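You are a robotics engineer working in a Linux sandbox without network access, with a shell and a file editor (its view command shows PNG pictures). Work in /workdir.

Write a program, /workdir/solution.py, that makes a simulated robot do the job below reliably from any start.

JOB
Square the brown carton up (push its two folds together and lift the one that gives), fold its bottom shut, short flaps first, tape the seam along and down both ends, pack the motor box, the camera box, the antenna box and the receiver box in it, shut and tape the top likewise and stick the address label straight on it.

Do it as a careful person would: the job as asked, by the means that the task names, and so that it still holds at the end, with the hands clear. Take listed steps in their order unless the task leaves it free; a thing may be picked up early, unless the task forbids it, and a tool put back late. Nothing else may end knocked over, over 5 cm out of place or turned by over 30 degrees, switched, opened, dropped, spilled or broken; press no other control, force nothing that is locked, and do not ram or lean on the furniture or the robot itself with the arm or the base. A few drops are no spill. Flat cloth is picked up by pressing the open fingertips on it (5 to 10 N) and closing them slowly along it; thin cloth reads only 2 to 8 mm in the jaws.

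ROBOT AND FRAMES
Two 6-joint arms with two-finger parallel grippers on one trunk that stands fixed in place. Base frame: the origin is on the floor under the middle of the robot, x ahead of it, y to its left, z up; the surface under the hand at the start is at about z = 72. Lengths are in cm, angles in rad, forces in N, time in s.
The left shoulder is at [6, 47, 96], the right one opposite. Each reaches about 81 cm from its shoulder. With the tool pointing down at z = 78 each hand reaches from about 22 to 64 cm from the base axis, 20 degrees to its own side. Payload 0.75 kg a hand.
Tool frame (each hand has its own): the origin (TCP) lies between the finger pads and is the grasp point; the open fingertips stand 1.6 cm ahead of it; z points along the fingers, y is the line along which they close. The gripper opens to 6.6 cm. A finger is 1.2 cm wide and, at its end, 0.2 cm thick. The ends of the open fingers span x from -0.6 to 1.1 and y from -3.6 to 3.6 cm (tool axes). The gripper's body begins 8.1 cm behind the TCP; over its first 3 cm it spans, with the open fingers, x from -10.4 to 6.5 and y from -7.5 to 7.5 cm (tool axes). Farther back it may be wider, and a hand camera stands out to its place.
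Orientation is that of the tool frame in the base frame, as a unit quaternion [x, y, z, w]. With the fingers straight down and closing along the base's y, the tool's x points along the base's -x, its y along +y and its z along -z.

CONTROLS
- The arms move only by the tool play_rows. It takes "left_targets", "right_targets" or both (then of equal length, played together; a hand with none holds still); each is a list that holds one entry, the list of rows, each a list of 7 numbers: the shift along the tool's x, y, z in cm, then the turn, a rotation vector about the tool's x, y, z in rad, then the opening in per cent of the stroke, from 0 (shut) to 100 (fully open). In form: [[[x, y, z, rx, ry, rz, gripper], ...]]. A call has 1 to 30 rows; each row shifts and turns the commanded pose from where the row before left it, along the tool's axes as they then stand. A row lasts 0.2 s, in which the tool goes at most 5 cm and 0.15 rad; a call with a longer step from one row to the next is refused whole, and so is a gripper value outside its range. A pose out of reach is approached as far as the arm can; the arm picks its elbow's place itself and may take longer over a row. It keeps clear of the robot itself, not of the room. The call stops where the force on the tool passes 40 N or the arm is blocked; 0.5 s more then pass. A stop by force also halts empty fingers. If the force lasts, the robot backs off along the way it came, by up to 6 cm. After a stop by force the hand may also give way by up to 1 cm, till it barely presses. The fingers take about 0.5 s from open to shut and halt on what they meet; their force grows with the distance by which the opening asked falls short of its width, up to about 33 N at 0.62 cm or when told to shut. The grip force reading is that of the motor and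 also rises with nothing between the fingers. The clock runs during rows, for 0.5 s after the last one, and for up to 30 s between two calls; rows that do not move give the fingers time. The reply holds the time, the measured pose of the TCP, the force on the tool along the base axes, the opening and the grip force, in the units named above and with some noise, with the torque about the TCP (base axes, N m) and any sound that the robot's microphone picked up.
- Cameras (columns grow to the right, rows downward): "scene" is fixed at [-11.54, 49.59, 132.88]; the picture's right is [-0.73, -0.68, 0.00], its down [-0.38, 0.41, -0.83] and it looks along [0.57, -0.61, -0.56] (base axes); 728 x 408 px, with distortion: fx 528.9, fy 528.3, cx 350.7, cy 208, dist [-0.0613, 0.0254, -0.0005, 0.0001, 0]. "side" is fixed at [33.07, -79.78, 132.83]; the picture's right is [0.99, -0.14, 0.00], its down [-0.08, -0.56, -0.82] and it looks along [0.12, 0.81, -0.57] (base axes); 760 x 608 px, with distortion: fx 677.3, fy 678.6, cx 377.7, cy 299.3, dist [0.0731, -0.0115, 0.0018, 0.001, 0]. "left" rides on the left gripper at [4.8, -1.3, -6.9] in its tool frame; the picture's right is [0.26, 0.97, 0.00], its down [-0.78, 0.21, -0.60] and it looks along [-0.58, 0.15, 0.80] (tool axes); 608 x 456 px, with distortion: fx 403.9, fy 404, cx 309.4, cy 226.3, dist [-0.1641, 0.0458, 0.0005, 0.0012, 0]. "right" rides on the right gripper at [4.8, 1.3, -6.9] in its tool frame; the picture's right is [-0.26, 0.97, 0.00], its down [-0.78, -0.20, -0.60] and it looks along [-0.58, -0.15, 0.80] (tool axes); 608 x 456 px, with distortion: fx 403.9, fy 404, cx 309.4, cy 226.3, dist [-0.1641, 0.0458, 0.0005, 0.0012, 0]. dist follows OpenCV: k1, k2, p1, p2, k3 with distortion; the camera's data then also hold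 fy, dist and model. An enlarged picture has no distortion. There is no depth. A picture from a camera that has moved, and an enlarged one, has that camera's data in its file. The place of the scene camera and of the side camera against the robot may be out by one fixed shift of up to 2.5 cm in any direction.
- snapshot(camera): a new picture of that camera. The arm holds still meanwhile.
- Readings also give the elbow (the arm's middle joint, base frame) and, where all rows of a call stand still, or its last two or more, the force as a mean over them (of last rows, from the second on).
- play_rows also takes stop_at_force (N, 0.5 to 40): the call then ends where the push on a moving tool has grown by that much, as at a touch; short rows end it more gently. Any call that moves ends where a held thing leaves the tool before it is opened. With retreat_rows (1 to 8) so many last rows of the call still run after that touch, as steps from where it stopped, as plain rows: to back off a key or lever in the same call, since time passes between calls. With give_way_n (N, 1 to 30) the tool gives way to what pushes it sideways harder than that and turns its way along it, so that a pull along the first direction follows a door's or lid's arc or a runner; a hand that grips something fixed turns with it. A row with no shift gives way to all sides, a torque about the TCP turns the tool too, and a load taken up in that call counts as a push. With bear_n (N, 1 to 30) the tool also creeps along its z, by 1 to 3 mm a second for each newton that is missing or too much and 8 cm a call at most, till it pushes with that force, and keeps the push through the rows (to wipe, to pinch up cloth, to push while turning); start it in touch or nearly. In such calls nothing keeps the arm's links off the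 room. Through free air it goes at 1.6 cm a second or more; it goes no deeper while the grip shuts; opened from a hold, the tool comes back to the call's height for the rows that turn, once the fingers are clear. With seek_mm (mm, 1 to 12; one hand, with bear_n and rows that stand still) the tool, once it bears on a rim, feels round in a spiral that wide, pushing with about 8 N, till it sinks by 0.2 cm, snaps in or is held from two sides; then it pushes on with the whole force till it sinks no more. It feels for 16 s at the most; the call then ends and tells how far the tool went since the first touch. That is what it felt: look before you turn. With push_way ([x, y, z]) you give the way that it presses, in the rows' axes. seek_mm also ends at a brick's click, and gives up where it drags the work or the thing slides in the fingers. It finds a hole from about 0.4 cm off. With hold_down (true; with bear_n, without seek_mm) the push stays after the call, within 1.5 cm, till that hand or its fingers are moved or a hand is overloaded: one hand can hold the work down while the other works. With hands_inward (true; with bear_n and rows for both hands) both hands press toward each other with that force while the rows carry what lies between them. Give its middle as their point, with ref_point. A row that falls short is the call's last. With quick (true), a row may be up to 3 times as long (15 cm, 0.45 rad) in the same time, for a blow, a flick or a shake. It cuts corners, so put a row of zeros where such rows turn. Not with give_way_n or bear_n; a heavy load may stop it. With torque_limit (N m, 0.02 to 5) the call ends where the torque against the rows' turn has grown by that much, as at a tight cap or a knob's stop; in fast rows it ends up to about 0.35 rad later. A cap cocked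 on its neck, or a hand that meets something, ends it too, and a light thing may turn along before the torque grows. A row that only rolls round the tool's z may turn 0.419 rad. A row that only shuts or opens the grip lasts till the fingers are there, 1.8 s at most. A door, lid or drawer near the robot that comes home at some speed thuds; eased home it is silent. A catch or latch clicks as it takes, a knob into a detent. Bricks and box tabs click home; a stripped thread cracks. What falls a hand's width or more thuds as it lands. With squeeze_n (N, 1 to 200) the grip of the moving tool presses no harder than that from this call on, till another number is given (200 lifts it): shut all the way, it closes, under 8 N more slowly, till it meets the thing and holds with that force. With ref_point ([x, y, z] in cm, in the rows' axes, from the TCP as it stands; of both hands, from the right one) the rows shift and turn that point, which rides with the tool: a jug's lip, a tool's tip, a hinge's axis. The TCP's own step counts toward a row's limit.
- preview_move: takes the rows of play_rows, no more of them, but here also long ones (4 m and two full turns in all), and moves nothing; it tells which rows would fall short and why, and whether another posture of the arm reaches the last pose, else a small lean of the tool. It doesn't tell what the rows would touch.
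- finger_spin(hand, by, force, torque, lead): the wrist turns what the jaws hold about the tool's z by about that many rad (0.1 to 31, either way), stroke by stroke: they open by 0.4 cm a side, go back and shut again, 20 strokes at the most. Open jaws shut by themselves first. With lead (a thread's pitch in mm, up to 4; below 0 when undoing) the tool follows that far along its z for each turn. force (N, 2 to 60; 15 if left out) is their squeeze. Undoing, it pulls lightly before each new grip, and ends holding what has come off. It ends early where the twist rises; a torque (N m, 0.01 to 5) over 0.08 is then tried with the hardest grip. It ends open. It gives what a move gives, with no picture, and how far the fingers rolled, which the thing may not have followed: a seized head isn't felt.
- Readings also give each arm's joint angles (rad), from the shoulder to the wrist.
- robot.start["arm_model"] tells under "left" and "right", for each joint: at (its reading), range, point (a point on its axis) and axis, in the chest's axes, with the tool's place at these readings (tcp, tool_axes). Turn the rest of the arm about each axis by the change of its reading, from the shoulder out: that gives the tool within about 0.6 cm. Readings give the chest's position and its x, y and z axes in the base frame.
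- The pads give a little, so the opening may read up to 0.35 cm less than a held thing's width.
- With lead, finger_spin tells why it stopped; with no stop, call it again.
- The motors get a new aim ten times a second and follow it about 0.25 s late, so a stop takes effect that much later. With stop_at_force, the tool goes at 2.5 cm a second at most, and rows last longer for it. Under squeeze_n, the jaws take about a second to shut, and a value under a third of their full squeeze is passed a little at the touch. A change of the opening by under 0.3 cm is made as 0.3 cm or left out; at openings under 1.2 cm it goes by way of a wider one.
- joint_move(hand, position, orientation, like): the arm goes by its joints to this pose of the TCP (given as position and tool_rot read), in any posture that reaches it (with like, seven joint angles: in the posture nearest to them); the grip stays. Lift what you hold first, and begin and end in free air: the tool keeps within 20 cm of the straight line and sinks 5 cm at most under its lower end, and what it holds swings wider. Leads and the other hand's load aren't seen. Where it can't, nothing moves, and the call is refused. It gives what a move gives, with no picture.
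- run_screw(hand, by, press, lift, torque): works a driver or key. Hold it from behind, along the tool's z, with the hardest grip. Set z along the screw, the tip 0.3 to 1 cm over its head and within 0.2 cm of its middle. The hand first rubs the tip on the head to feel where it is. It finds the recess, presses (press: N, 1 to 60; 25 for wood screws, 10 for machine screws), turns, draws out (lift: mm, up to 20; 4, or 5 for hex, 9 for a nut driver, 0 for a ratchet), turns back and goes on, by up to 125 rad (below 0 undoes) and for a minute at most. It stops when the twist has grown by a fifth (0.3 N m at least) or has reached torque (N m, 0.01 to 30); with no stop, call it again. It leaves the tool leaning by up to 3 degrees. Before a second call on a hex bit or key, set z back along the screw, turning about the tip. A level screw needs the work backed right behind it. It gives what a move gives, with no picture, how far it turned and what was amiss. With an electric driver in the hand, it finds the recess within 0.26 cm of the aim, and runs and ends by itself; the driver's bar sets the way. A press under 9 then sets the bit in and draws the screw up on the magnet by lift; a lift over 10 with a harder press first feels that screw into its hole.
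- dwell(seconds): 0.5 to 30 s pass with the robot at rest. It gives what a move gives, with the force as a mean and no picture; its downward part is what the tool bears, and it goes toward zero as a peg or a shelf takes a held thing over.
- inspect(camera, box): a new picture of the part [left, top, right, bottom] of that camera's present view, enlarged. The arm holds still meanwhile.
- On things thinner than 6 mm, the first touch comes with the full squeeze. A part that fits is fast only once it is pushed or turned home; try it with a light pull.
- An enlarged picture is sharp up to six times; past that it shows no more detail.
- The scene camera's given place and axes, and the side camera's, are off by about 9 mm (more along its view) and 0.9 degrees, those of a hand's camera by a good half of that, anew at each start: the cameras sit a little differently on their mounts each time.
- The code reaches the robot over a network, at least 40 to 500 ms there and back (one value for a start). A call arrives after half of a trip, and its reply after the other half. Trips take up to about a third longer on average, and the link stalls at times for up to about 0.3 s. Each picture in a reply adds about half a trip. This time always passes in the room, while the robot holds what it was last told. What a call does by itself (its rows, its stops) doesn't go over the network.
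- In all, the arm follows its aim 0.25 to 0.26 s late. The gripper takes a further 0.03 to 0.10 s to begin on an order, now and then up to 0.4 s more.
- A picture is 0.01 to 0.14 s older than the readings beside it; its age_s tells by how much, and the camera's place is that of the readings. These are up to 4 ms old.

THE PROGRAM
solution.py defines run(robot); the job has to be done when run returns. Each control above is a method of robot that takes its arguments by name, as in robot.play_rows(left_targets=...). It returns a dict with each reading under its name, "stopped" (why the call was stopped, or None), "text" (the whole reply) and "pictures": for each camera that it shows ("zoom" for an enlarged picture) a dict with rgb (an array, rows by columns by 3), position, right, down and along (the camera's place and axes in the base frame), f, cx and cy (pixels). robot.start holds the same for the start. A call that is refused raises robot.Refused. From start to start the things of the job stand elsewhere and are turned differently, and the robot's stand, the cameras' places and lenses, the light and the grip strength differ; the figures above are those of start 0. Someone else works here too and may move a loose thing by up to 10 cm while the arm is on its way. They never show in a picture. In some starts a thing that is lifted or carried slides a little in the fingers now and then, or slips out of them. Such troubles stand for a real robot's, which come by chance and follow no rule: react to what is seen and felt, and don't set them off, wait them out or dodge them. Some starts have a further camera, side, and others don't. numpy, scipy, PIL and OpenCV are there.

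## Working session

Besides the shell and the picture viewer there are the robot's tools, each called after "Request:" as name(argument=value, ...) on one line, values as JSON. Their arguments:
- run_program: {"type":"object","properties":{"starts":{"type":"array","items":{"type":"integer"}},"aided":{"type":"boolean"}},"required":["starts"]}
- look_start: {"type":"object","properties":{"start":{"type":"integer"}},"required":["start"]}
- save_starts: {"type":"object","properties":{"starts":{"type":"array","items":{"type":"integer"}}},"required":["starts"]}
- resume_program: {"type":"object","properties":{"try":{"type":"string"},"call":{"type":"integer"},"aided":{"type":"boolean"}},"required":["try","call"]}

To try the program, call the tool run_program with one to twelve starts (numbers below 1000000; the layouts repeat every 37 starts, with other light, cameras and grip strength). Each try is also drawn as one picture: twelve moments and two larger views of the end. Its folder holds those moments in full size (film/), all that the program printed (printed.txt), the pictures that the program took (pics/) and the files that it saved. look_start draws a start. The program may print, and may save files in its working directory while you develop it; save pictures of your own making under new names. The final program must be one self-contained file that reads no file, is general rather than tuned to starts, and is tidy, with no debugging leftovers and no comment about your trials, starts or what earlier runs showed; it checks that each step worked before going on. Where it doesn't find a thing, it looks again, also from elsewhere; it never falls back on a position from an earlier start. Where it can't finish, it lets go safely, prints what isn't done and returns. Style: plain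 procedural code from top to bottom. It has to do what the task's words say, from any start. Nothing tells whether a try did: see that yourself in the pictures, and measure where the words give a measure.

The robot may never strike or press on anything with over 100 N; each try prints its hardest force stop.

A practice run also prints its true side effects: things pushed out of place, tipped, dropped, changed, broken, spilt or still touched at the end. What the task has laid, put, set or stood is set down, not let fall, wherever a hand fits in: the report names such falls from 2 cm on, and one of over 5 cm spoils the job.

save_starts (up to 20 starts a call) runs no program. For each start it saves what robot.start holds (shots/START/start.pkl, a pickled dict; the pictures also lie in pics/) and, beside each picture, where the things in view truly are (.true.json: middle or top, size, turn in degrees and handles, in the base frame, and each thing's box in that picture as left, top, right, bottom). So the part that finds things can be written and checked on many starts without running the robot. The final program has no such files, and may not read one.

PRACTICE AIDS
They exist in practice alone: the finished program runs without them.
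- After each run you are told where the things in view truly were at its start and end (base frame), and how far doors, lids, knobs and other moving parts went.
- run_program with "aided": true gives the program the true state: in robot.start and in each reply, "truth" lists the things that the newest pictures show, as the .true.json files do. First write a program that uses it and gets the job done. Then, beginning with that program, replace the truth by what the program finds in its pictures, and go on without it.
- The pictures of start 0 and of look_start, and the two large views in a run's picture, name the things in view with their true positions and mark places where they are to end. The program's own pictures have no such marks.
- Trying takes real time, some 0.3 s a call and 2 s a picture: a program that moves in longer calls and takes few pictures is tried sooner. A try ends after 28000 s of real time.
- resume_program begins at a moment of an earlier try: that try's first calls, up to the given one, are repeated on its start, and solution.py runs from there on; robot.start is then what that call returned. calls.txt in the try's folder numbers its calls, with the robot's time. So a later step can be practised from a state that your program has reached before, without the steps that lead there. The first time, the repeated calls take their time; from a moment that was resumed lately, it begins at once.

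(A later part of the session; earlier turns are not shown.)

```bash
cd /workdir && cat src/1_core.py
```

```text
"""Put up a flat carton, tape its bottom, pack four boxes, tape its top and label it.

Lengths are in cm and forces in N. A hand's pose is (place of the fingertips, tool axes as columns).
On the carton, u runs along the seam toward the right hand and v across it, away from the robot.
"""
import itertools
import re
from functools import partial

import cv2
import numpy as np
from scipy.optimize import least_squares, minimize
from scipy.spatial import cKDTree
from scipy.spatial.transform import Rotation

HANDS = ("left", "right")
OTHER = {"left": "right", "right": "left"}
SIDE = {"left": -1.0, "right": 1.0}
X, Y, Z = np.eye(3)
NONE = np.zeros(3)

TABLE = 72.0
DECK, DECK_FRONT = 83.3, 20.0
OPEN, TIP = 6.6, 1.6
UPPER_ARM, FOREARM, HAND_LENGTH, KINK = 30.58, 30.0, 21.58, 0.1962
LOWEST = np.array([-1.5, -1.815, 0.035, -3.054, -1.833, -3.054])
HIGHEST = np.array([1.8, 1.222, 3.107, 3.054, 2.199, 3.054])
STIFFNESS = np.array([66, 250, 290, 25, 100, 5]) * 100.0
FRICTION = np.array([0.0015, 0.0115, 0.0095, 0.004, 0.005, 0.003])
FLANGE = np.array([[0.0, 0, 1], [0, 1, 0], [-1, 0, 0]])
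REST = np.array([0.25, -0.35, 1.9, 0.0, 1.3, 0.25])

LINK = {}    # the robot and its last reply
ARM = {}     # for each hand: its aim, its calibration and what it holds
WORLD = {}   # for each thing: the blocks (middle, axes, half sizes) that the arms keep clear of
JOB = {}     # where the things were last seen and how far the work has got


class Trouble(Exception):
    """A step did not go as planned."""


# ---------------------------------------------------------------- geometry

def vec(*values):
    return np.array(values, float)


def unit(v):
    return v / np.linalg.norm(v)


def norm(v):
    return float(np.linalg.norm(v))


def sin(degrees):
    return np.sin(np.radians(degrees))


def cos(degrees):
    return np.cos(np.radians(degrees))


def heading(degrees):
    return vec(cos(degrees), sin(degrees), 0)


def bearing(v):
    return float(np.degrees(np.arctan2(v[1], v[0])))


def wrap(degrees, period=360):
    return (degrees + period / 2) % period - period / 2


def turn(axis, degrees):
    return cv2.Rodrigues(unit(axis) * np.radians(degrees))[0]


def turn_of(axes):
    return Rotation.from_matrix(axes).as_rotvec()


def frame(along, closing):
    """Tool axes with the fingers pointing `along` and closing about the way of `closing`."""
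    z = unit(along)
    y = unit(closing - z * (closing @ z))
    return np.column_stack([np.cross(y, z), y, z])


def block(middle, axes, size):
    return np.asarray(middle, float), axes, np.asarray(size, float) / 2


def corners(part):
    middle, axes, half = part
    return middle + (np.array(list(itertools.product((-1, 1), repeat=3))) * half) @ axes.T


def skin(low, high, step=1.3):
    """Points on the faces of an upright block."""
    lines = [np.linspace(a, b, int((b - a) / step) + 2) for a, b in zip(low, high)]
    points = np.stack(np.meshgrid(*lines), -1).reshape(-1, 3)
    return points[(np.isclose(points, low) | np.isclose(points, high)).any(1)]


def distance(points, part):
    middle, axes, half = part
    beyond = np.abs((points - middle) @ axes) - half
    return np.linalg.norm(np.maximum(beyond, 0), axis=-1) + np.minimum(beyond.max(-1), 0)


# ---------------------------------------------------------------- the arms

def shoulder(hand):
    return vec(6, -47 * SIDE[hand], 96)


def about(axis, angle):
    return cv2.Rodrigues(axis * angle)[0]


def chain(hand, q):
    """The fingertips, the tool's axes, and a point and the axis of each joint."""
    s, base = SIDE[hand], shoulder(hand)
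    waist = about(Z, s * q[0])
    elbow = base + waist @ about(Y, q[1] + KINK) @ Z * UPPER_ARM
    forearm = waist @ about(Y, q[1] + q[2] - np.pi / 2)
    wrist = elbow + FOREARM * forearm[:, 0]
    rolled = forearm @ about(X, s * q[3])
    flange = rolled @ about(Y, q[4]) @ about(X, s * q[5])
    points = np.array([base, base, elbow, wrist, wrist, wrist])
    axes = np.array([s * Z, waist[:, 1], waist[:, 1], s * forearm[:, 0], rolled[:, 1], s * flange[:, 0]])
    return wrist + HAND_LENGTH * flange[:, 0], flange @ FLANGE, points, axes


def forward(hand, q):
    return chain(hand, q)[:2]


def levers(hand, q, point=NONE):
    """How a point of the tool moves and how the tool turns with each joint."""
    tip, tool, points, axes = chain(hand, q)
    return np.cross(axes, tip + tool @ point - points).T, axes.T


def inverse(hand, tip, tool, near=None):
    """Joint angles for a pose, or None where it lies out of reach or past a joint's limit."""
    s = SIDE[hand]
    wrist = tip - HAND_LENGTH * tool[:, 2] - shoulder(hand)
    reach, radius = norm(wrist), np.hypot(wrist[0], wrist[1])
    if not 10 < reach < UPPER_ARM + FOREARM - 0.4:
        return None
    waist = np.arctan2(wrist[1], wrist[0])
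    lift = np.arctan2(radius, wrist[2]) - np.arccos((UPPER_ARM**2 + reach**2 - FOREARM**2) / (2 * UPPER_ARM * reach))
    dip = np.arctan2(UPPER_ARM * np.cos(lift) - wrist[2], radius - UPPER_ARM * np.sin(lift))
    m = (about(Z, waist) @ about(Y, dip)).T @ tool @ FLANGE.T
    q = vec(s * waist, lift - KINK, dip - lift + KINK + np.pi / 2, s * np.arctan2(m[1, 0], -m[2, 0]),
            np.arccos(np.clip(m[0, 0], -1, 1)), s * np.arctan2(m[0, 1], m[0, 2]))
    jumps = near is not None and np.abs(q - near).max() > 1.2
    return None if jumps or (q < LOWEST + 0.05).any() or (q > HIGHEST - 0.05).any() else q


def ease(hand, q):
    """How far a posture stays from the limits of reach, of the joints and of a straight wrist."""
    stretch = UPPER_ARM + FOREARM - norm(chain(hand, q)[2][3] - shoulder(hand))
    return min((q - LOWEST).min(), (HIGHEST - q).min(), q[4] - 0.1, stretch / 10)


def effort(q0, q1):
    return norm((q1 - q0) * (1, 1, 1, 0.4, 0.4, 0.25))


def read_pose(hand):
    reply = LINK["reply"]
    tool = Rotation.from_quat(reply[hand + "_tool_rot"]).as_matrix()
    return np.array(reply[hand + "_position"]) + TIP * tool[:, 2], tool


def read_joints(hand):
    return np.array(LINK["reply"][hand + "_joint angles"])[[0, 1, 3, 4, 5, 6]]


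def joints(hand):
    return read_joints(hand) + ARM[hand]["offset"]


def pose(hand):
    return forward(hand, joints(hand))


def aim(hand):
    return forward(hand, ARM[hand]["q"])


def width(hand):
    return LINK["reply"][hand + "_width"]


def lag(hand):
    return ARM[hand]["q"] - joints(hand)


def busy(hand):
    return ARM[hand]["load"] is not None or ARM[hand]["push"].any()


def connect(robot):
    LINK.update(robot=robot, reply=robot.start, heard=[])
    WORLD["table"] = [block((0, 0, TABLE - 20), np.eye(3), (400, 400, 40))]
    WORLD["deck"] = [block((DECK_FRONT - 25, 0, DECK - 10), np.eye(3), (50, 130, 20))]
    for hand in HANDS:
        ARM[hand] = dict(offset=np.zeros(6), mount=np.zeros(6), bias=np.zeros(6), friction=FRICTION.copy(), trails=[],
                         opening=min(width(hand), OPEN), load=None, holds=None, point=NONE)
        anchor(hand)


def anchor(hand):
    """After a stop the robot takes the measured pose for its aim; follow suit."""
    ARM[hand].update(sent=read_pose(hand), q=joints(hand), way=np.zeros(6), trim=np.zeros(6), push=NONE)


# ---------------------------------------------------------------- keeping clear

def hand_shape(hand, opening):
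    """The convex parts of a hand as points in the tool's axes, from the fingertips."""
    fingers = [np.array([(x * min(0.55 + 0.33 * d, 2.9), s * (opening / 2 + y), -d)
                         for d in np.arange(0, 9.4, 0.77) for x in (-1, 0, 1) for y in (0.05 * d, min(0.2 + 0.4 * d, 2.55))])
               for s in (-1, 1)]
    lens = 1.3 * SIDE[hand]
    return fingers + [skin((-2, -7.5, -11.9), (2, 7.5, -9.3), 1.6), skin((3.5, lens - 1.2, -10.6), (6.5, lens + 1.2, -8.9)),
                      skin((-12, -2.3, -15.6), (-6.5, 2.3, -10.9), 1.9), skin((-4.3, -3, -23), (2, 3, -11), 2.5)]


SHAPES = {}
LIMB = skin((-2.5, -2.8, -3), (2.5, 2.8, 30), 3)


def body(hand, q, opening):
    """The convex parts of an arm, with what it holds, as points in the base frame."""
    key = hand, round(opening * 4) / 4
    if key not in SHAPES:
        SHAPES[key] = hand_shape(*key)
    tip, tool, points, axes = chain(hand, q)
    load = ARM[hand]["load"]
    parts = [tip + part @ tool.T for part in SHAPES[key]] + [points[2] + LIMB @ frame(points[3] - points[2], axes[1]).T]
    return parts if load is None else parts + [tip + load @ tool.T]


def gap(points, but=()):
    """The least distance from points to the table, the robot's deck and the things, but for those named."""
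    parts = [part for name, parts in WORLD.items() if name not in but for part in parts]
    return min(distance(points, part).min() for part in parts)


def room(hand, q, opening, but=()):
    return gap(np.vstack(body(hand, q, opening)), but)


def above(tip, tool, rise):
    """A pose on the way out from a pose: half upward, half backward."""
    return tip + rise * unit(Z - tool[:, 2]), tool


def clearance(hand, poses, opening, but):
    """The least room that a hand has in some poses; far below zero where it cannot take one of them."""
    qs = [inverse(hand, tip, tool) for tip, tool in poses]
    if any(q is None or ease(hand, q) < 0.06 for q in qs) or np.abs(np.diff(qs, axis=0)).max(initial=0) > 1:
        return -99.0
    if min(part[:, 2].min() for part in body(hand, qs[0], opening)[2:]) < TABLE + 0.7:
        return -99.0
    return min(room(hand, q, opening, (*but, "table")) for q in qs)


def apart(qs, openings):
    left, right = (np.vstack(body(hand, qs[hand], openings[hand])) for hand in HANDS)
    return min(cKDTree(left).query(right, distance_upper_bound=9)[0].min(), 9)


def between(hand, q0, q1, step=4.4, swing=0.13):
    """Postures on the way from q0 to q1, with no more than one row between any two."""
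    count = 1
    while True:
        qs = [q0 + (q1 - q0) * k / count for k in range(count + 1)]
        poses = [forward(hand, q) for q in qs]
        worst = max(max(norm(a[0] - b[0]) / step, norm(a[1] - b[1]) / 1.414 / swing) for a, b in zip(poses, poses[1:]))
        if worst <= 1:
            return qs[1:]
        count = int(count * worst) + 1


def detours(hand, q):
    """Postures that lie above a posture, or back from it."""
    tip, tool = forward(hand, q)
    home = unit((shoulder(hand) - tip) * (1, 1, 0))
    shifts = [7 * Z, 5 * Z - 6 * tool[:, 2], 14 * Z, 12 * Z + 10 * home, 22 * Z + 8 * home]
    found = [inverse(hand, tip + shift, tool, q) for shift in shifts]
    return [q] + [other for other in found if other is not None]


def route(hand, goal, opening, around=None):
    """A free way from the present aim to a posture; `around` is where the other arm stands, if it counts."""
    start, other = ARM[hand]["q"], OTHER[hand]
    wide = max(opening, ARM[hand]["opening"])

    def clearance(q):
        gap = 9 if around is None else apart({hand: q, other: around[0]}, {hand: wide, other: around[1]})
        return min(room(hand, q, wide), gap - 1)

    ends = [(forward(hand, q)[0], clearance(q) - 0.4) for q in (start, goal)]
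    legs = {}

    def free(q, margin):
        tip = forward(hand, q)[0]
        return clearance(q) >= min([margin] + [gap + 0.2 * norm(tip - place) for place, gap in ends])

    def leg(a, b, margin):
        key = a.tobytes(), b.tobytes(), margin
        if key not in legs:
            qs = between(hand, a, b) if norm(a - b) > 1e-6 else []
            legs[key] = qs if all(free(q, margin) for q in qs[1::2] + qs[::2]) else None
        return legs[key]

    ways = []
    for a, b in itertools.product(detours(hand, start), detours(hand, goal)):
        high = (a + b) / 2 - vec(0, 0.45, 0.1, 0, 0, 0)
        ways += [[start, a, b, goal], [start, a, high, b, goal], [start, a, REST, b, goal]]
    for margin, way in itertools.product((2.2, 1.2), sorted(ways, key=lambda way: sum(map(effort, way, way[1:])))):
        if all(leg(a, b, margin) is not None for a, b in zip(way, way[1:])):
            return [q for a, b in zip(way, way[1:]) for q in leg(a, b, margin)] or [goal]
    return None


# ---------------------------------------------------------------- moving

def row(hand, q, opening, push):
    """The next row of play_rows, led ahead by the joints' friction and by the force that is wanted."""
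    arm = ARM[hand]
    arm["way"] = np.clip(arm["way"] + (q - arm["q"]) / 0.002, -1, 1)
    lead = arm["bias"] + arm["trim"] + arm["friction"] * arm["way"] + levers(hand, q, arm["point"])[0].T @ push / STIFFNESS
    tip, tool = forward(hand, q - arm["offset"] + lead)
    was_tip, was_tool = arm["sent"]
    shift = was_tool.T @ (tip - TIP * tool[:, 2] - was_tip + TIP * was_tool[:, 2])
    swing = turn_of(was_tool.T @ tool)
    share = min(1, 4.95 / max(norm(shift), 1e-6), 0.149 / max(norm(swing), 1e-6))
    tool = was_tool @ cv2.Rodrigues(share * swing)[0]
    tip = was_tip - TIP * was_tool[:, 2] + was_tool @ shift * share + TIP * tool[:, 2]
    arm.update(q=q, opening=opening, push=push, sent=(tip, tool))
    return [float(x) for x in (*share * shift, *share * swing, np.clip(opening / OPEN, 0, 1) * 100)]


def play(tracks, most=30, **options):
    """Play lists of (joint angles, opening, force) for one or both hands, at most so many rows to a call."""
    count = max(len(track) for track in tracks.values())
    tracks = {hand: tracks.get(hand) or [(ARM[hand]["q"], ARM[hand]["opening"], ARM[hand]["push"])] for hand in HANDS}
    done = repeats = 0
    while done < count:
        steps = range(done, min(done + most, count))
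        rows = {hand + "_targets": [[row(hand, *track[min(k, len(track) - 1)]) for k in steps]] for hand, track in tracks.items()}
        reply = LINK["reply"] = LINK["robot"].play_rows(**rows, **options)
        LINK["heard"] += [line for line in reply["text"].split("\n") if line.startswith("heard")]
        short = [hand for hand in HANDS if any(key.startswith(hand + " hand out of reach") for key in reply)]
        astray = [hand for hand in short if norm(pose(hand)[0] - aim(hand)[0]) > 1.3 or ARM[hand]["push"].any()]
        for hand in HANDS if reply["stopped"] else short:
            anchor(hand)
        if astray:
            raise Trouble(f"the {astray[0]} hand fell short of its way")
        if not reply["stopped"]:
            done += len(steps)
            continue
        carrying = any(ARM[hand]["load"] is not None and hand in reply["stopped"] for hand in HANDS)
        at = re.search(r"row (\d+)", reply["stopped"])
        repeats += 1
        if "held thing" not in reply["stopped"] or carrying or not at or repeats > 5:
            raise Trouble(reply["stopped"])
        done += int(at[1]) - 1


def straight(hand, q, targets, counts):
    """Rows along straight lines through targets (tip, tool, opening, force), or None where one is out of reach."""
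    track = []
    for (tip0, tool0, _, push0), (tip1, tool1, opening, push1), count in zip(targets, targets[1:], counts):
        swing = turn_of(tool0.T @ tool1)
        for k in np.arange(1, count + 1) / count:
            q = inverse(hand, tip0 + (tip1 - tip0) * k, tool0 @ cv2.Rodrigues(swing * k)[0], q)
            if q is None:
                return None
            track.append((q, opening, push0 + (push1 - push0) * k))
    return track


def at(tip=None, tool=None, opening=None, push=None):
    """A target; what is left out stays as it is."""
    return tip, tool, opening, push


def move(*stages, speed=3.0, swing=0.11):
    """Go straight through stages, each a target for one or both hands, at so many cm and rad a row."""
    hands = [hand for hand in HANDS if any(hand in stage for stage in stages)]
    targets = {hand: [(*aim(hand), ARM[hand]["opening"], ARM[hand]["push"])] for hand in hands}
    counts = []
    for stage in stages:
        most = 0
        for hand in hands:
            old = targets[hand][-1]
            new = tuple(was if wanted is None else wanted for was, wanted in zip(old, stage.get(hand, at())))
            targets[hand].append(new)
            most = max(most, norm(new[0] - old[0]) / speed, norm(turn_of(old[1].T @ new[1])) / swing, norm(new[3] - old[3]) / 3)
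        counts.append(int(most) + 1)
    tracks = {hand: straight(hand, ARM[hand]["q"], targets[hand], counts) for hand in hands}
    if any(track is None for track in tracks.values()):
        raise Trouble("a straight move leaves the arm's reach")
    play(tracks)


def go(hand, *target, speed=3.0, swing=0.11, **named):
    move({hand: at(*target, **named)}, speed=speed, swing=swing)


def shift(hand, by, **named):
    go(hand, aim(hand)[0] + by, **named)


def grip(hand, opening, rows=3):
    move(*[{hand: at(opening=opening)}] * rows)


def squeeze(hand, force):
    """Shut a hand, and from now on grip with no more than a force."""
    play({hand: [(ARM[hand]["q"], 0, ARM[hand]["push"])] * 6}, squeeze_n=force)


def release(hand, opening):
    ARM[hand].update(load=None, holds=None, point=NONE)
    grip(hand, opening)


def learn(hand):
    """Update the model of how far each joint trails its command, from a move in free air."""
    arm = ARM[hand]
    trail = lag(hand) + arm["bias"] + arm["friction"] * arm["way"]
    arm["trails"] = arm["trails"][-39:] + [(arm["way"].copy(), trail)]
    ways, trails = (np.array(column) for column in zip(*arm["trails"]))
    for j in range(6):
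        good = (np.abs(ways[:, j]) > 0.99) & (np.abs(trails[:, j]) < 0.06)
        terms = np.vstack([np.column_stack([np.ones(good.sum()), ways[good, j]]), 0.8 * np.eye(2)])
        bias, friction = np.linalg.lstsq(terms, np.r_[trails[good, j], 0, 0.8 * FRICTION[j]], rcond=None)[0]
        arm["bias"][j], arm["friction"][j] = bias, max(friction, 0.4 * FRICTION[j])


def travel(goals):
    """Bring hands through free air to postures; goals maps a hand to (joint angles, opening)."""
    if any(q is None for q, _ in goals.values()):
        raise Trouble("a pose is out of reach")
    now = {hand: (ARM[hand]["q"], ARM[hand]["opening"]) for hand in HANDS}
    plans = []
    if len(goals) == 2:
        ways = {hand: route(hand, *goals[hand]) for hand in HANDS}
        if all(ways.values()):
            need = min([3.5] + [apart(*({hand: end[hand][i] for hand in HANDS} for i in (0, 1))) - 0.5 for end in (now, goals)])
            openings = {hand: goals[hand][1] for hand in HANDS}
            steps = range(max(len(way) for way in ways.values()))
            if all(apart({hand: way[min(k, len(way) - 1)] for hand, way in ways.items()}, openings) >= need for k in steps):
                plans = [ways]
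    for order in itertools.permutations(goals):
        if not plans:
            places = dict(now)
            for hand in order:
                plans.append({hand: route(hand, *goals[hand], places[OTHER[hand]])})
                places[hand] = goals[hand]
            plans = plans if all(way for plan in plans for way in plan.values()) else []
    if not plans:
        raise Trouble("no free way for the arms")
    for ways in plans:
        tracks = {}
        for hand, way in ways.items():
            ARM[hand]["trim"] = np.zeros(6)
            before = way[-2] if len(way) > 1 else ARM[hand]["q"]
            tracks[hand] = [(q, goals[hand][1], NONE) for q in way[:-1] + [0.3 * before + 0.7 * way[-1], way[-1]]]
        play(tracks, most=18)
        for hand in ways:
            if norm(pose(hand)[0] - aim(hand)[0]) > 4:
                anchor(hand)
                raise Trouble(f"the {hand} hand did not get where it was sent")
            if ARM[hand]["load"] is None:
                learn(hand)


def reach(targets):
    """Travel to targets (tip, tool, opening)."""
    travel({hand: (inverse(hand, tip, tool), ARM[hand]["opening"] if opening is None else opening)
            for hand, (tip, tool, opening, _) in targets.items()})


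def settle(*hands, within=0.2):
    """In free air, trim the commands till the hands stand where they are meant to."""
    for _ in range(3):
        tracks = {}
        for hand in hands:
            arm, error = ARM[hand], lag(hand)
            reaches = levers(hand, arm["q"], arm["point"])[0]
            if norm(reaches @ error) > within or np.abs(error).max() > 0.025:
                matters = (np.linalg.norm(reaches, axis=0) * np.abs(error) > within / 3) | (np.abs(error) > 0.012)
                arm["trim"] = np.clip(arm["trim"] + 0.85 * error * matters, -0.07, 0.07)
                back = matters & (error * arm["way"] < 0)
                arm["way"] = np.where(back, 0.6 * np.sign(error), arm["way"])
                tracks[hand] = [(arm["q"], arm["opening"], arm["push"])]
        if not tracks:
            return
        play(tracks)
```

```bash
cd /workdir && cat src/8_flaps.py src/9a_pack.py && cat dev/t33.py dev/t37.py dev/worlds.py
```

```text
# ---------------------------------------------------------------- the flaps

def flap_axes(outward, angle):
    """The way along a flap from its hinge and the normal of its outer face."""
    return Z * cos(angle) - outward * sin(angle), outward * cos(angle) + Z * sin(angle)


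def spring(stiffness, angle, lever):
    """The force with which a flap that is folded for the first time pushes back."""
    return stiffness * np.radians(0.425 * abs(angle) + 5.4) / lever


def short_flap_stage(middle, u, angle, off=0.0, rise=0.0):
    """Each hand's inner finger on a short flap; past the level, the outer finger closes on the wall and pinches the fold."""
    v, stage = np.cross(Z, u), {}
    opening = OPEN if angle <= 90 else np.clip(4.8 * sin(angle) - 0.3 * cos(angle) + np.interp(angle, (100, 125), (1.6, 0.3)), 1.2, OPEN)
    force = spring(50, angle, 4.8) if angle > -5 and not off else 0
    for hand in HANDS:
        along, normal = flap_axes(SIDE[hand] * u, angle)
        tip = middle + SIDE[hand] * (11.2 + opening / 2) * u + 3.5 * v + (5.25 + rise) * Z + 4.8 * along + (0.3 + off) * normal
        stage[hand] = at(tip, frame(v * sin(25) - Z * cos(25), -u), opening, -force * (normal if angle < 90 else Z * sin(angle)))
    return stage


def fold_short_flaps(middle, u):
    """Fold both short flaps right in, so that they spring back to about level."""
    stage = partial(short_flap_stage, middle, u)
    reach(stage(-20, 2, 2))
    move(stage(-20, 1))
    settle(*HANDS)
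    move(*[stage(angle) for angle in range(-17, 169, 5)], *[{hand: at(*target[:2], 0, NONE) for hand, target in stage(175).items()}] * 4)
    move(*[{hand: at(opening=4.6, push=NONE) for hand in HANDS}] * 3)
    move(stage(100, 1), stage(60, 3), stage(60, 3, 3), speed=1.5)
    set_carton(left=95, right=95)


def long_flap_target(hand, top, u, way, angle, opening, moment=0.0, off=0.0, rise=0.0):
    """A hand that comes down along the seam and bends its long flap inward (way 1) or outward (-1) with a fingertip.

    Open, it stands astride the flap. The two hands push in one line, so that the carton neither slides nor twists.
    """
    outward, inward = SIDE[hand] * np.cross(Z, u), -SIDE[hand] * u
    along, normal = flap_axes(way * outward, way * angle)
    tip = 7.65 * outward + 5.4 * along
    if way * angle < 0:
        tip, normal = 7.65 * outward + LONG_FLAP * along - 2.2 * Z, way * outward
    tip += (0.4 + off) * normal - way * opening / 2 * outward + (0.4 - np.interp(angle, (20, 60), (0, 1)) * (opening > 0)) * inward + rise * Z
    return at(top + tip, frame((0.8 + 0.15 * way) * inward - Z, outward), opening, -moment / 5.4 * normal)


def bend_long_flaps(top, u, end, astride=True):
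    """Bend both long flaps at once to an angle; they spring back about half way."""
    way, starts = np.sign(end), vec(JOB["carton"]["near"], JOB["carton"]["far"])

    def stage(share, moment=0.0, off=0.0, rise=0.0):
        angles = starts + share * (end - starts)
        openings = np.interp(way * angles, (5, 35), (4.6, 2.5)) * astride
        return {hand: long_flap_target(hand, top, u, way, angle, opening, moment, off, rise) for hand, angle, opening in zip(HANDS, angles, openings)}

    reach(stage(0, 0, 1.7, 6))
    move(stage(0, 0, 1.7), speed=1.5)
    settle(*HANDS, within=0.3)
    move(*[stage(share, np.interp(share, (0, 0.3, 0.9, 1), (0, 25, 33, 33 if astride else 48))) for share in np.linspace(0, 1, 24)], speed=1)
    move(stage(0.9), stage(0.55, 0, 0.5), stage(0.5, 0, 0.8, 6), speed=1.2)
    set_carton(near=0.55 * end, far=0.55 * end)


def lift_off(hand, by):
    tip = aim(hand)[0]
    move({hand: at(tip + 0.5 * Z, push=NONE)}, {hand: at(tip + by)}, speed=2)


def fold_flaps():
    """Fold the short flaps and then the long ones, till the pictures show all four folded."""
    for _ in range(6):
        middle, u = centre_carton(*FLAPS)
        near, right, far, left = (JOB["carton"][flap] for flap in FLAPS)
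        if min(near, far) > 39:
            return
        if min(left, right) < 60 and max(near, far) < 20:
            fold_short_flaps(middle, u)
        elif min(near, far) < 18:
            bend_long_flaps(middle + 5.5 * Z, u, 60)
        else:
            bend_long_flaps(middle + 5.5 * Z, u, 90, astride=False)
    raise Trouble("the flaps do not stay folded")


def hold_flaps(top, u):
    """Press both long flaps down near the left end, with one of the left hand's fingers on each."""
    tool, point = frame(u - Z, -np.cross(Z, u)), top - 8 * u
    reach({"left": at(point + 9 * Z, tool, OPEN)})
    go("left", point + 5 * Z)
    settle("left")
    move({"left": at(point + 3 * Z, push=-3 * Z)}, *[{"left": at(point + 0.2 * Z, opening=5, push=-16 * Z)}] * 2, speed=0.7)
    set_carton(near=90, far=90)
    if not -1.3 < (pose("left")[0] - top)[2] < 1.2:
        raise Trouble("the long flaps do not lie flat")


# ---------------------------------------------------------------- packing

PACKING = {"motor box": (2.4, -3.5), "camera box": (1.8, 3.4), "antenna box": (-5.7, -3.4), "receiver box": (-5.3, 2.6)}
FLOOR = TABLE + 0.8


def sinks(tip, within):
    """Lower the right hand to a point; returns whether it came down that far."""
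    go("right", tip, speed=0.7)
    return (pose("right")[0] - tip)[2] < within


def pack_box(name):
    """Set a box down in its corner of the carton; the hand leans toward the middle, where there is room for it."""
    middle, u = centre_carton(*FLAPS)
    if max(JOB["carton"]["near"], JOB["carton"]["far"]) > -18:
        bend_long_flaps(middle + 5.5 * Z, u, -72)
        middle, u = centre_carton(*FLAPS)
    (along, across), size, v = PACKING[name], vec(*BOXES[name][1]), np.cross(Z, u)
    views = locate_box(name, ["right"])
    grasps = [(Z * max(size[2] - 1.8, 0.9) - (abs(along) - np.clip(abs(along), 2.5, 3.3)) * end * X, frame(-Z, -end * Y)) for end in (1, -1)]
    opening = min(size[1] + 2.2, OPEN)

    def merit(grasp):
        poses = [above(*box_pose(JOB[name], *grasp), rise) for rise in (0, 6)]
        clear = min(clearance("right", poses, opening, (name, "deck")), 1)
        return clear if clear < 0 else clear + min(ease("right", inverse("right", *poses[0])), 0.5) - 0.1 * poses[0][1][0, 0]

    tip, tool = max(grasps, key=merit)
    take_box(name, views, "right", tip, tool, opening)
    axes = turn(u, 12.5 * np.sign(across)) @ turn(Z, bearing(along * tool[0, 0] * u))
    foot = vec(*middle[:2], FLOOR + 0.11 * size[1]) + along * u + across * v
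    tip, tool = foot + axes @ tip, axes @ tool
    reach({"right": at(tip + 21 * Z, tool)})
    go("right", tip + 12 * Z)
    settle("right")
    for nudge in (0, 0.9, -1.8):
        tip, foot = (point + nudge * np.sign(along) * u for point in (tip, foot))
        go("right", tip + 5 * Z, speed=1.5)
        if sinks(tip + 2.2 * Z, 0.7) and sinks(tip - 0.2 * Z, 1.2):
            break
        go("right", tip + 5 * Z, speed=1.5)
    else:
        go("right", tip + 21 * Z, speed=2)
        raise Trouble(f"something is in the way of the {name}")
    check_hold("right", name)
    release("right", size[1] + 1)
    JOB[name] = foot, bearing(u)
    go("right", tip + 8 * Z, speed=2)
    total, count = agreement([picture("right")], [(BOXES[name][0], [corners(block(foot + size[2] / 2 * Z, turn(Z, bearing(u)), size))])])
    go("right", tip + 19 * Z)
    print('   in carton', total / (count + 1), count)
    if total <= -0.6 * count:
        raise Trouble(f"the {name} is not to be seen in the carton")
from vw import *
run='/workdir/runs/'+sys.argv[1]; c=pickle.load(open(run+'/ck_open_up1.pkl','rb')); last=None
for f in sorted(glob.glob(run+'/view_*.pkl')):
    d=pickle.load(open(f,'rb')); t=d['truth']['brown carton']
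    if c['n']<d['n']<c['n']+int(sys.argv[2]) and (t['centre'],t['yaw'])!=last: print(d['n'],(t['centre']+7.6*heading(t['yaw']))[:2].round(1),t['yaw'],end=' | '); last=t['centre'],t['yaw']
ARM.update(c['ARM']); WORLD.update(c['WORLD']); JOB.update(c['JOB']); print(JOB['gun'],JOB['label'])
for yaw in (-90,-83,-97):
  for x in (37.5,39.5,41.5): print(yaw,x,np.round([squaring_room(vec(x,y,TABLE),yaw) for y in range(-10,-35,-2)],1))
exec(open('worlds.py').read())
def parts(middle,yaw):
    u = heading(yaw); foot = middle - FRONT_WALL * u
    folded = carton_faces(dict(x=foot[0], y=foot[1], yaw=yaw, lying=True, shear=OVERFOLD, **UNFOLDED))
    edges = np.linspace(folded, np.roll(folded, 1, axis=1), 9).reshape(-1, 3)
    flat=np.vstack([m+skin(-h,h,2)@a.T for m,a,h in flat_carton(*middle[:2],yaw)])
    return np.round([gap(flat,('table','carton')),gap(edges, ("table", "carton")),
             clearance("left", [stop_pose(foot, u, 1.5), stop_pose(foot, u, -1), stop_pose(foot, u, 1.5, 45)], 0, ("carton",)),
             clearance("right", [lift_pose(foot, u, shear, 1.5) for shear in (2, 20, 50, 88)], 2.4, ("carton",)),
             clearance("right", [astride_pose(foot, u, shear, 2) for shear in (25, 60, 100, OVERFOLD)], 3.6, ("carton",))]+[clearance(hand, [clamp_pose(hand, foot + 7.8 * Z, u, 12, 7, back) for back in (0, 3)], 0, ("carton",)) for hand in HANDS],1)
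W=worlds(); print(list(W))
for s,c in W.items():
    enter(c)
    goals = [(vec(x, y, TABLE), yaw) for x in (39.5, 37.5, 41.5) for y in range(-10, -35, -2) for yaw in (-90, -83, -97)]
    rooms = [min(squaring_room(*goal), 3) for goal in goals]; g=goals[np.argmax([r-0.15*abs(p[0]-39.5)-0.04*abs(y+90) for r,(p,y) in zip(rooms,goals)])]
    if max(rooms)<2 or parts(*g)[0]<1: print(s,'%.1f'%max(rooms),g[0][:2],g[1],parts(*g),'gun',JOB['gun'][0][:2],JOB['gun'][1])
import pickle,glob
def worlds():
    W={}
    for f in sorted(glob.glob('/workdir/runs/*/ck_*.pkl'),key=lambda f:int(f.split('/')[3].split('_')[0])):
        if not re.search('ck_(survey|park_box1|open_up1)',f): continue
        s=int(f.split('/')[3].split('start')[1])%37; c=pickle.load(open(f,'rb'))
        if all(k in c['WORLD'] for k in('gun','leaflet','feeder')) and 'red tape gun' in c['T']: W[s]=c
    return dict(sorted(W.items()))
def enter(c):
    WORLD.clear(); JOB.clear(); WORLD.update({k:c['WORLD'][k] for k in('table','deck','leaflet','feeder','label') if k in c['WORLD']}); JOB['label']=c['JOB']['label']
    for h in HANDS: ARM[h]=dict(load=None,q=REST,opening=OPEN,push=NONE,holds=None,point=NONE)
    t=c['T']['red tape gun']; set_gun((vec(*t['centre']),t['yaw'],1))
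```

```bash
cd /workdir && ls runs | grep '^137' ; for r in runs/137*start67 runs/137*start26; do n=$(basename $r); dev/ex t33.py $n 140; done
```

```text
137_start18
137_start22
137_start25
137_start26
137_start27
137_start29
137_start31
137_start32
137_start34
137_start35
137_start57
137_start67
85 [ 42.8 -29.6] -105.0 | 93 [ 40.  -24.7] -98.0 | 107 [ 39.5 -20.9] -92.0 | 114 [ 38.2 -18.3] -93.0 | 125 [ 37.9 -18.1] -95.0 | 136 [ 37.9 -17.9] -96.0 | 146 [ 37.9 -17.6] -97.0 | (array([ 40.87, -59.53,  74.9 ]), np.float64(-0.9513479730141419), 1) (array([52.09,  5.16, 79.5 ]), np.float64(9.412336540024242))
-90 37.5 [ -0.8  -0.8  -0.2  -0.3  -0.2  -0.4  -0.2   0.1   0.1   0.1  -0.1 -99.  -99. ]
-90 39.5 [ -0.8  -1.6  -2.   -2.   -1.7  -1.4  -1.3  -1.3  -1.3  -1.  -99.  -99.  -99. ]
-90 41.5 [ -0.8  -1.6  -2.9  -3.3  -3.3  -3.2  -2.   -1.3  -1.3 -99.  -99.  -99.  -99. ]
-83 37.5 [  1.3   1.3   1.3 -99.  -99.  -99.  -99.  -99.  -99.  -99.   -0.9  -1.9 -99. ]
-83 39.5 [ -0.8  -0.8  -0.1   0.3 -99.  -99.  -99.  -99.  -99.    0.   -0.9 -99.  -99. ]
-83 41.5 [ -0.8  -1.   -1.4  -1.1  -0.9  -0.8  -0.5  -0.2   0.   -0.3 -99.  -99.  -99. ]
-97 37.5 [ -1.6  -2.6  -2.6  -2.3  -2.   -2.   -1.6  -1.3  -1.3 -99.  -99.  -99.  -99. ]
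-97 39.5 [ -1.6  -2.9  -3.3  -3.3  -3.3  -2.   -1.3  -1.3 -99.  -99.  -99.  -99.  -99. ]
-97 41.5 [ -1.6  -2.9  -3.3  -3.3  -3.3  -2.   -2.   -2.  -99.  -99.  -99.  -99.  -99. ]
83 [ 47.2 -24.6] -96.0 | 90 [ 38.8 -27.9] -94.0 | 188 [ 38.7 -28. ] -94.0 | (array([ 48.06, -62.35,  74.9 ]), np.float64(-1.925075341535841), 1) (array([53.63, 13.31, 79.5 ]), np.float64(2.145457197609306))
-90 37.5 [  0.6   0.4   0.2   0.1   0.1   0.1   1.    2.2   2.8   3.8   2.9 -99.  -99. ]
-90 39.5 [ -0.8  -0.2  -0.2  -0.1  -0.1   0.    0.1   0.6   1.8   3.1 -99.  -99.  -99. ]
-90 41.5 [ -2.   -1.9  -1.9  -1.3  -1.3  -1.3  -0.2   0.6   1.8 -99.  -99.  -99.  -99. ]
-83 37.5 [  1.3   1.3   1.3 -99.  -99.  -99.  -99.  -99.  -99.  -99.    1.3   1.3 -99. ]
-83 39.5 [  1.2   1.    1.1   1.1 -99.  -99.  -99.  -99.  -99.    2.7   2.5 -99.  -99. ]
-83 41.5 [ -0.6  -0.4   0.2   0.1   0.1   0.1   0.2   1.4   2.3   1.8 -99.  -99.  -99. ]
-97 37.5 [ -1.2  -1.3  -1.3  -1.3  -1.3  -0.6   0.3   1.4   2.8 -99.  -99.  -99.  -99. ]
-97 39.5 [ -2.6  -2.2  -1.4  -1.3  -1.3  -0.8   0.1   0.8 -99.  -99.  -99.  -99.  -99. ]
-97 41.5 [ -3.3  -2.1  -1.4  -1.3  -1.3  -1.1  -1.   -0.9 -99.  -99.  -99.  -99.  -99. ]
```

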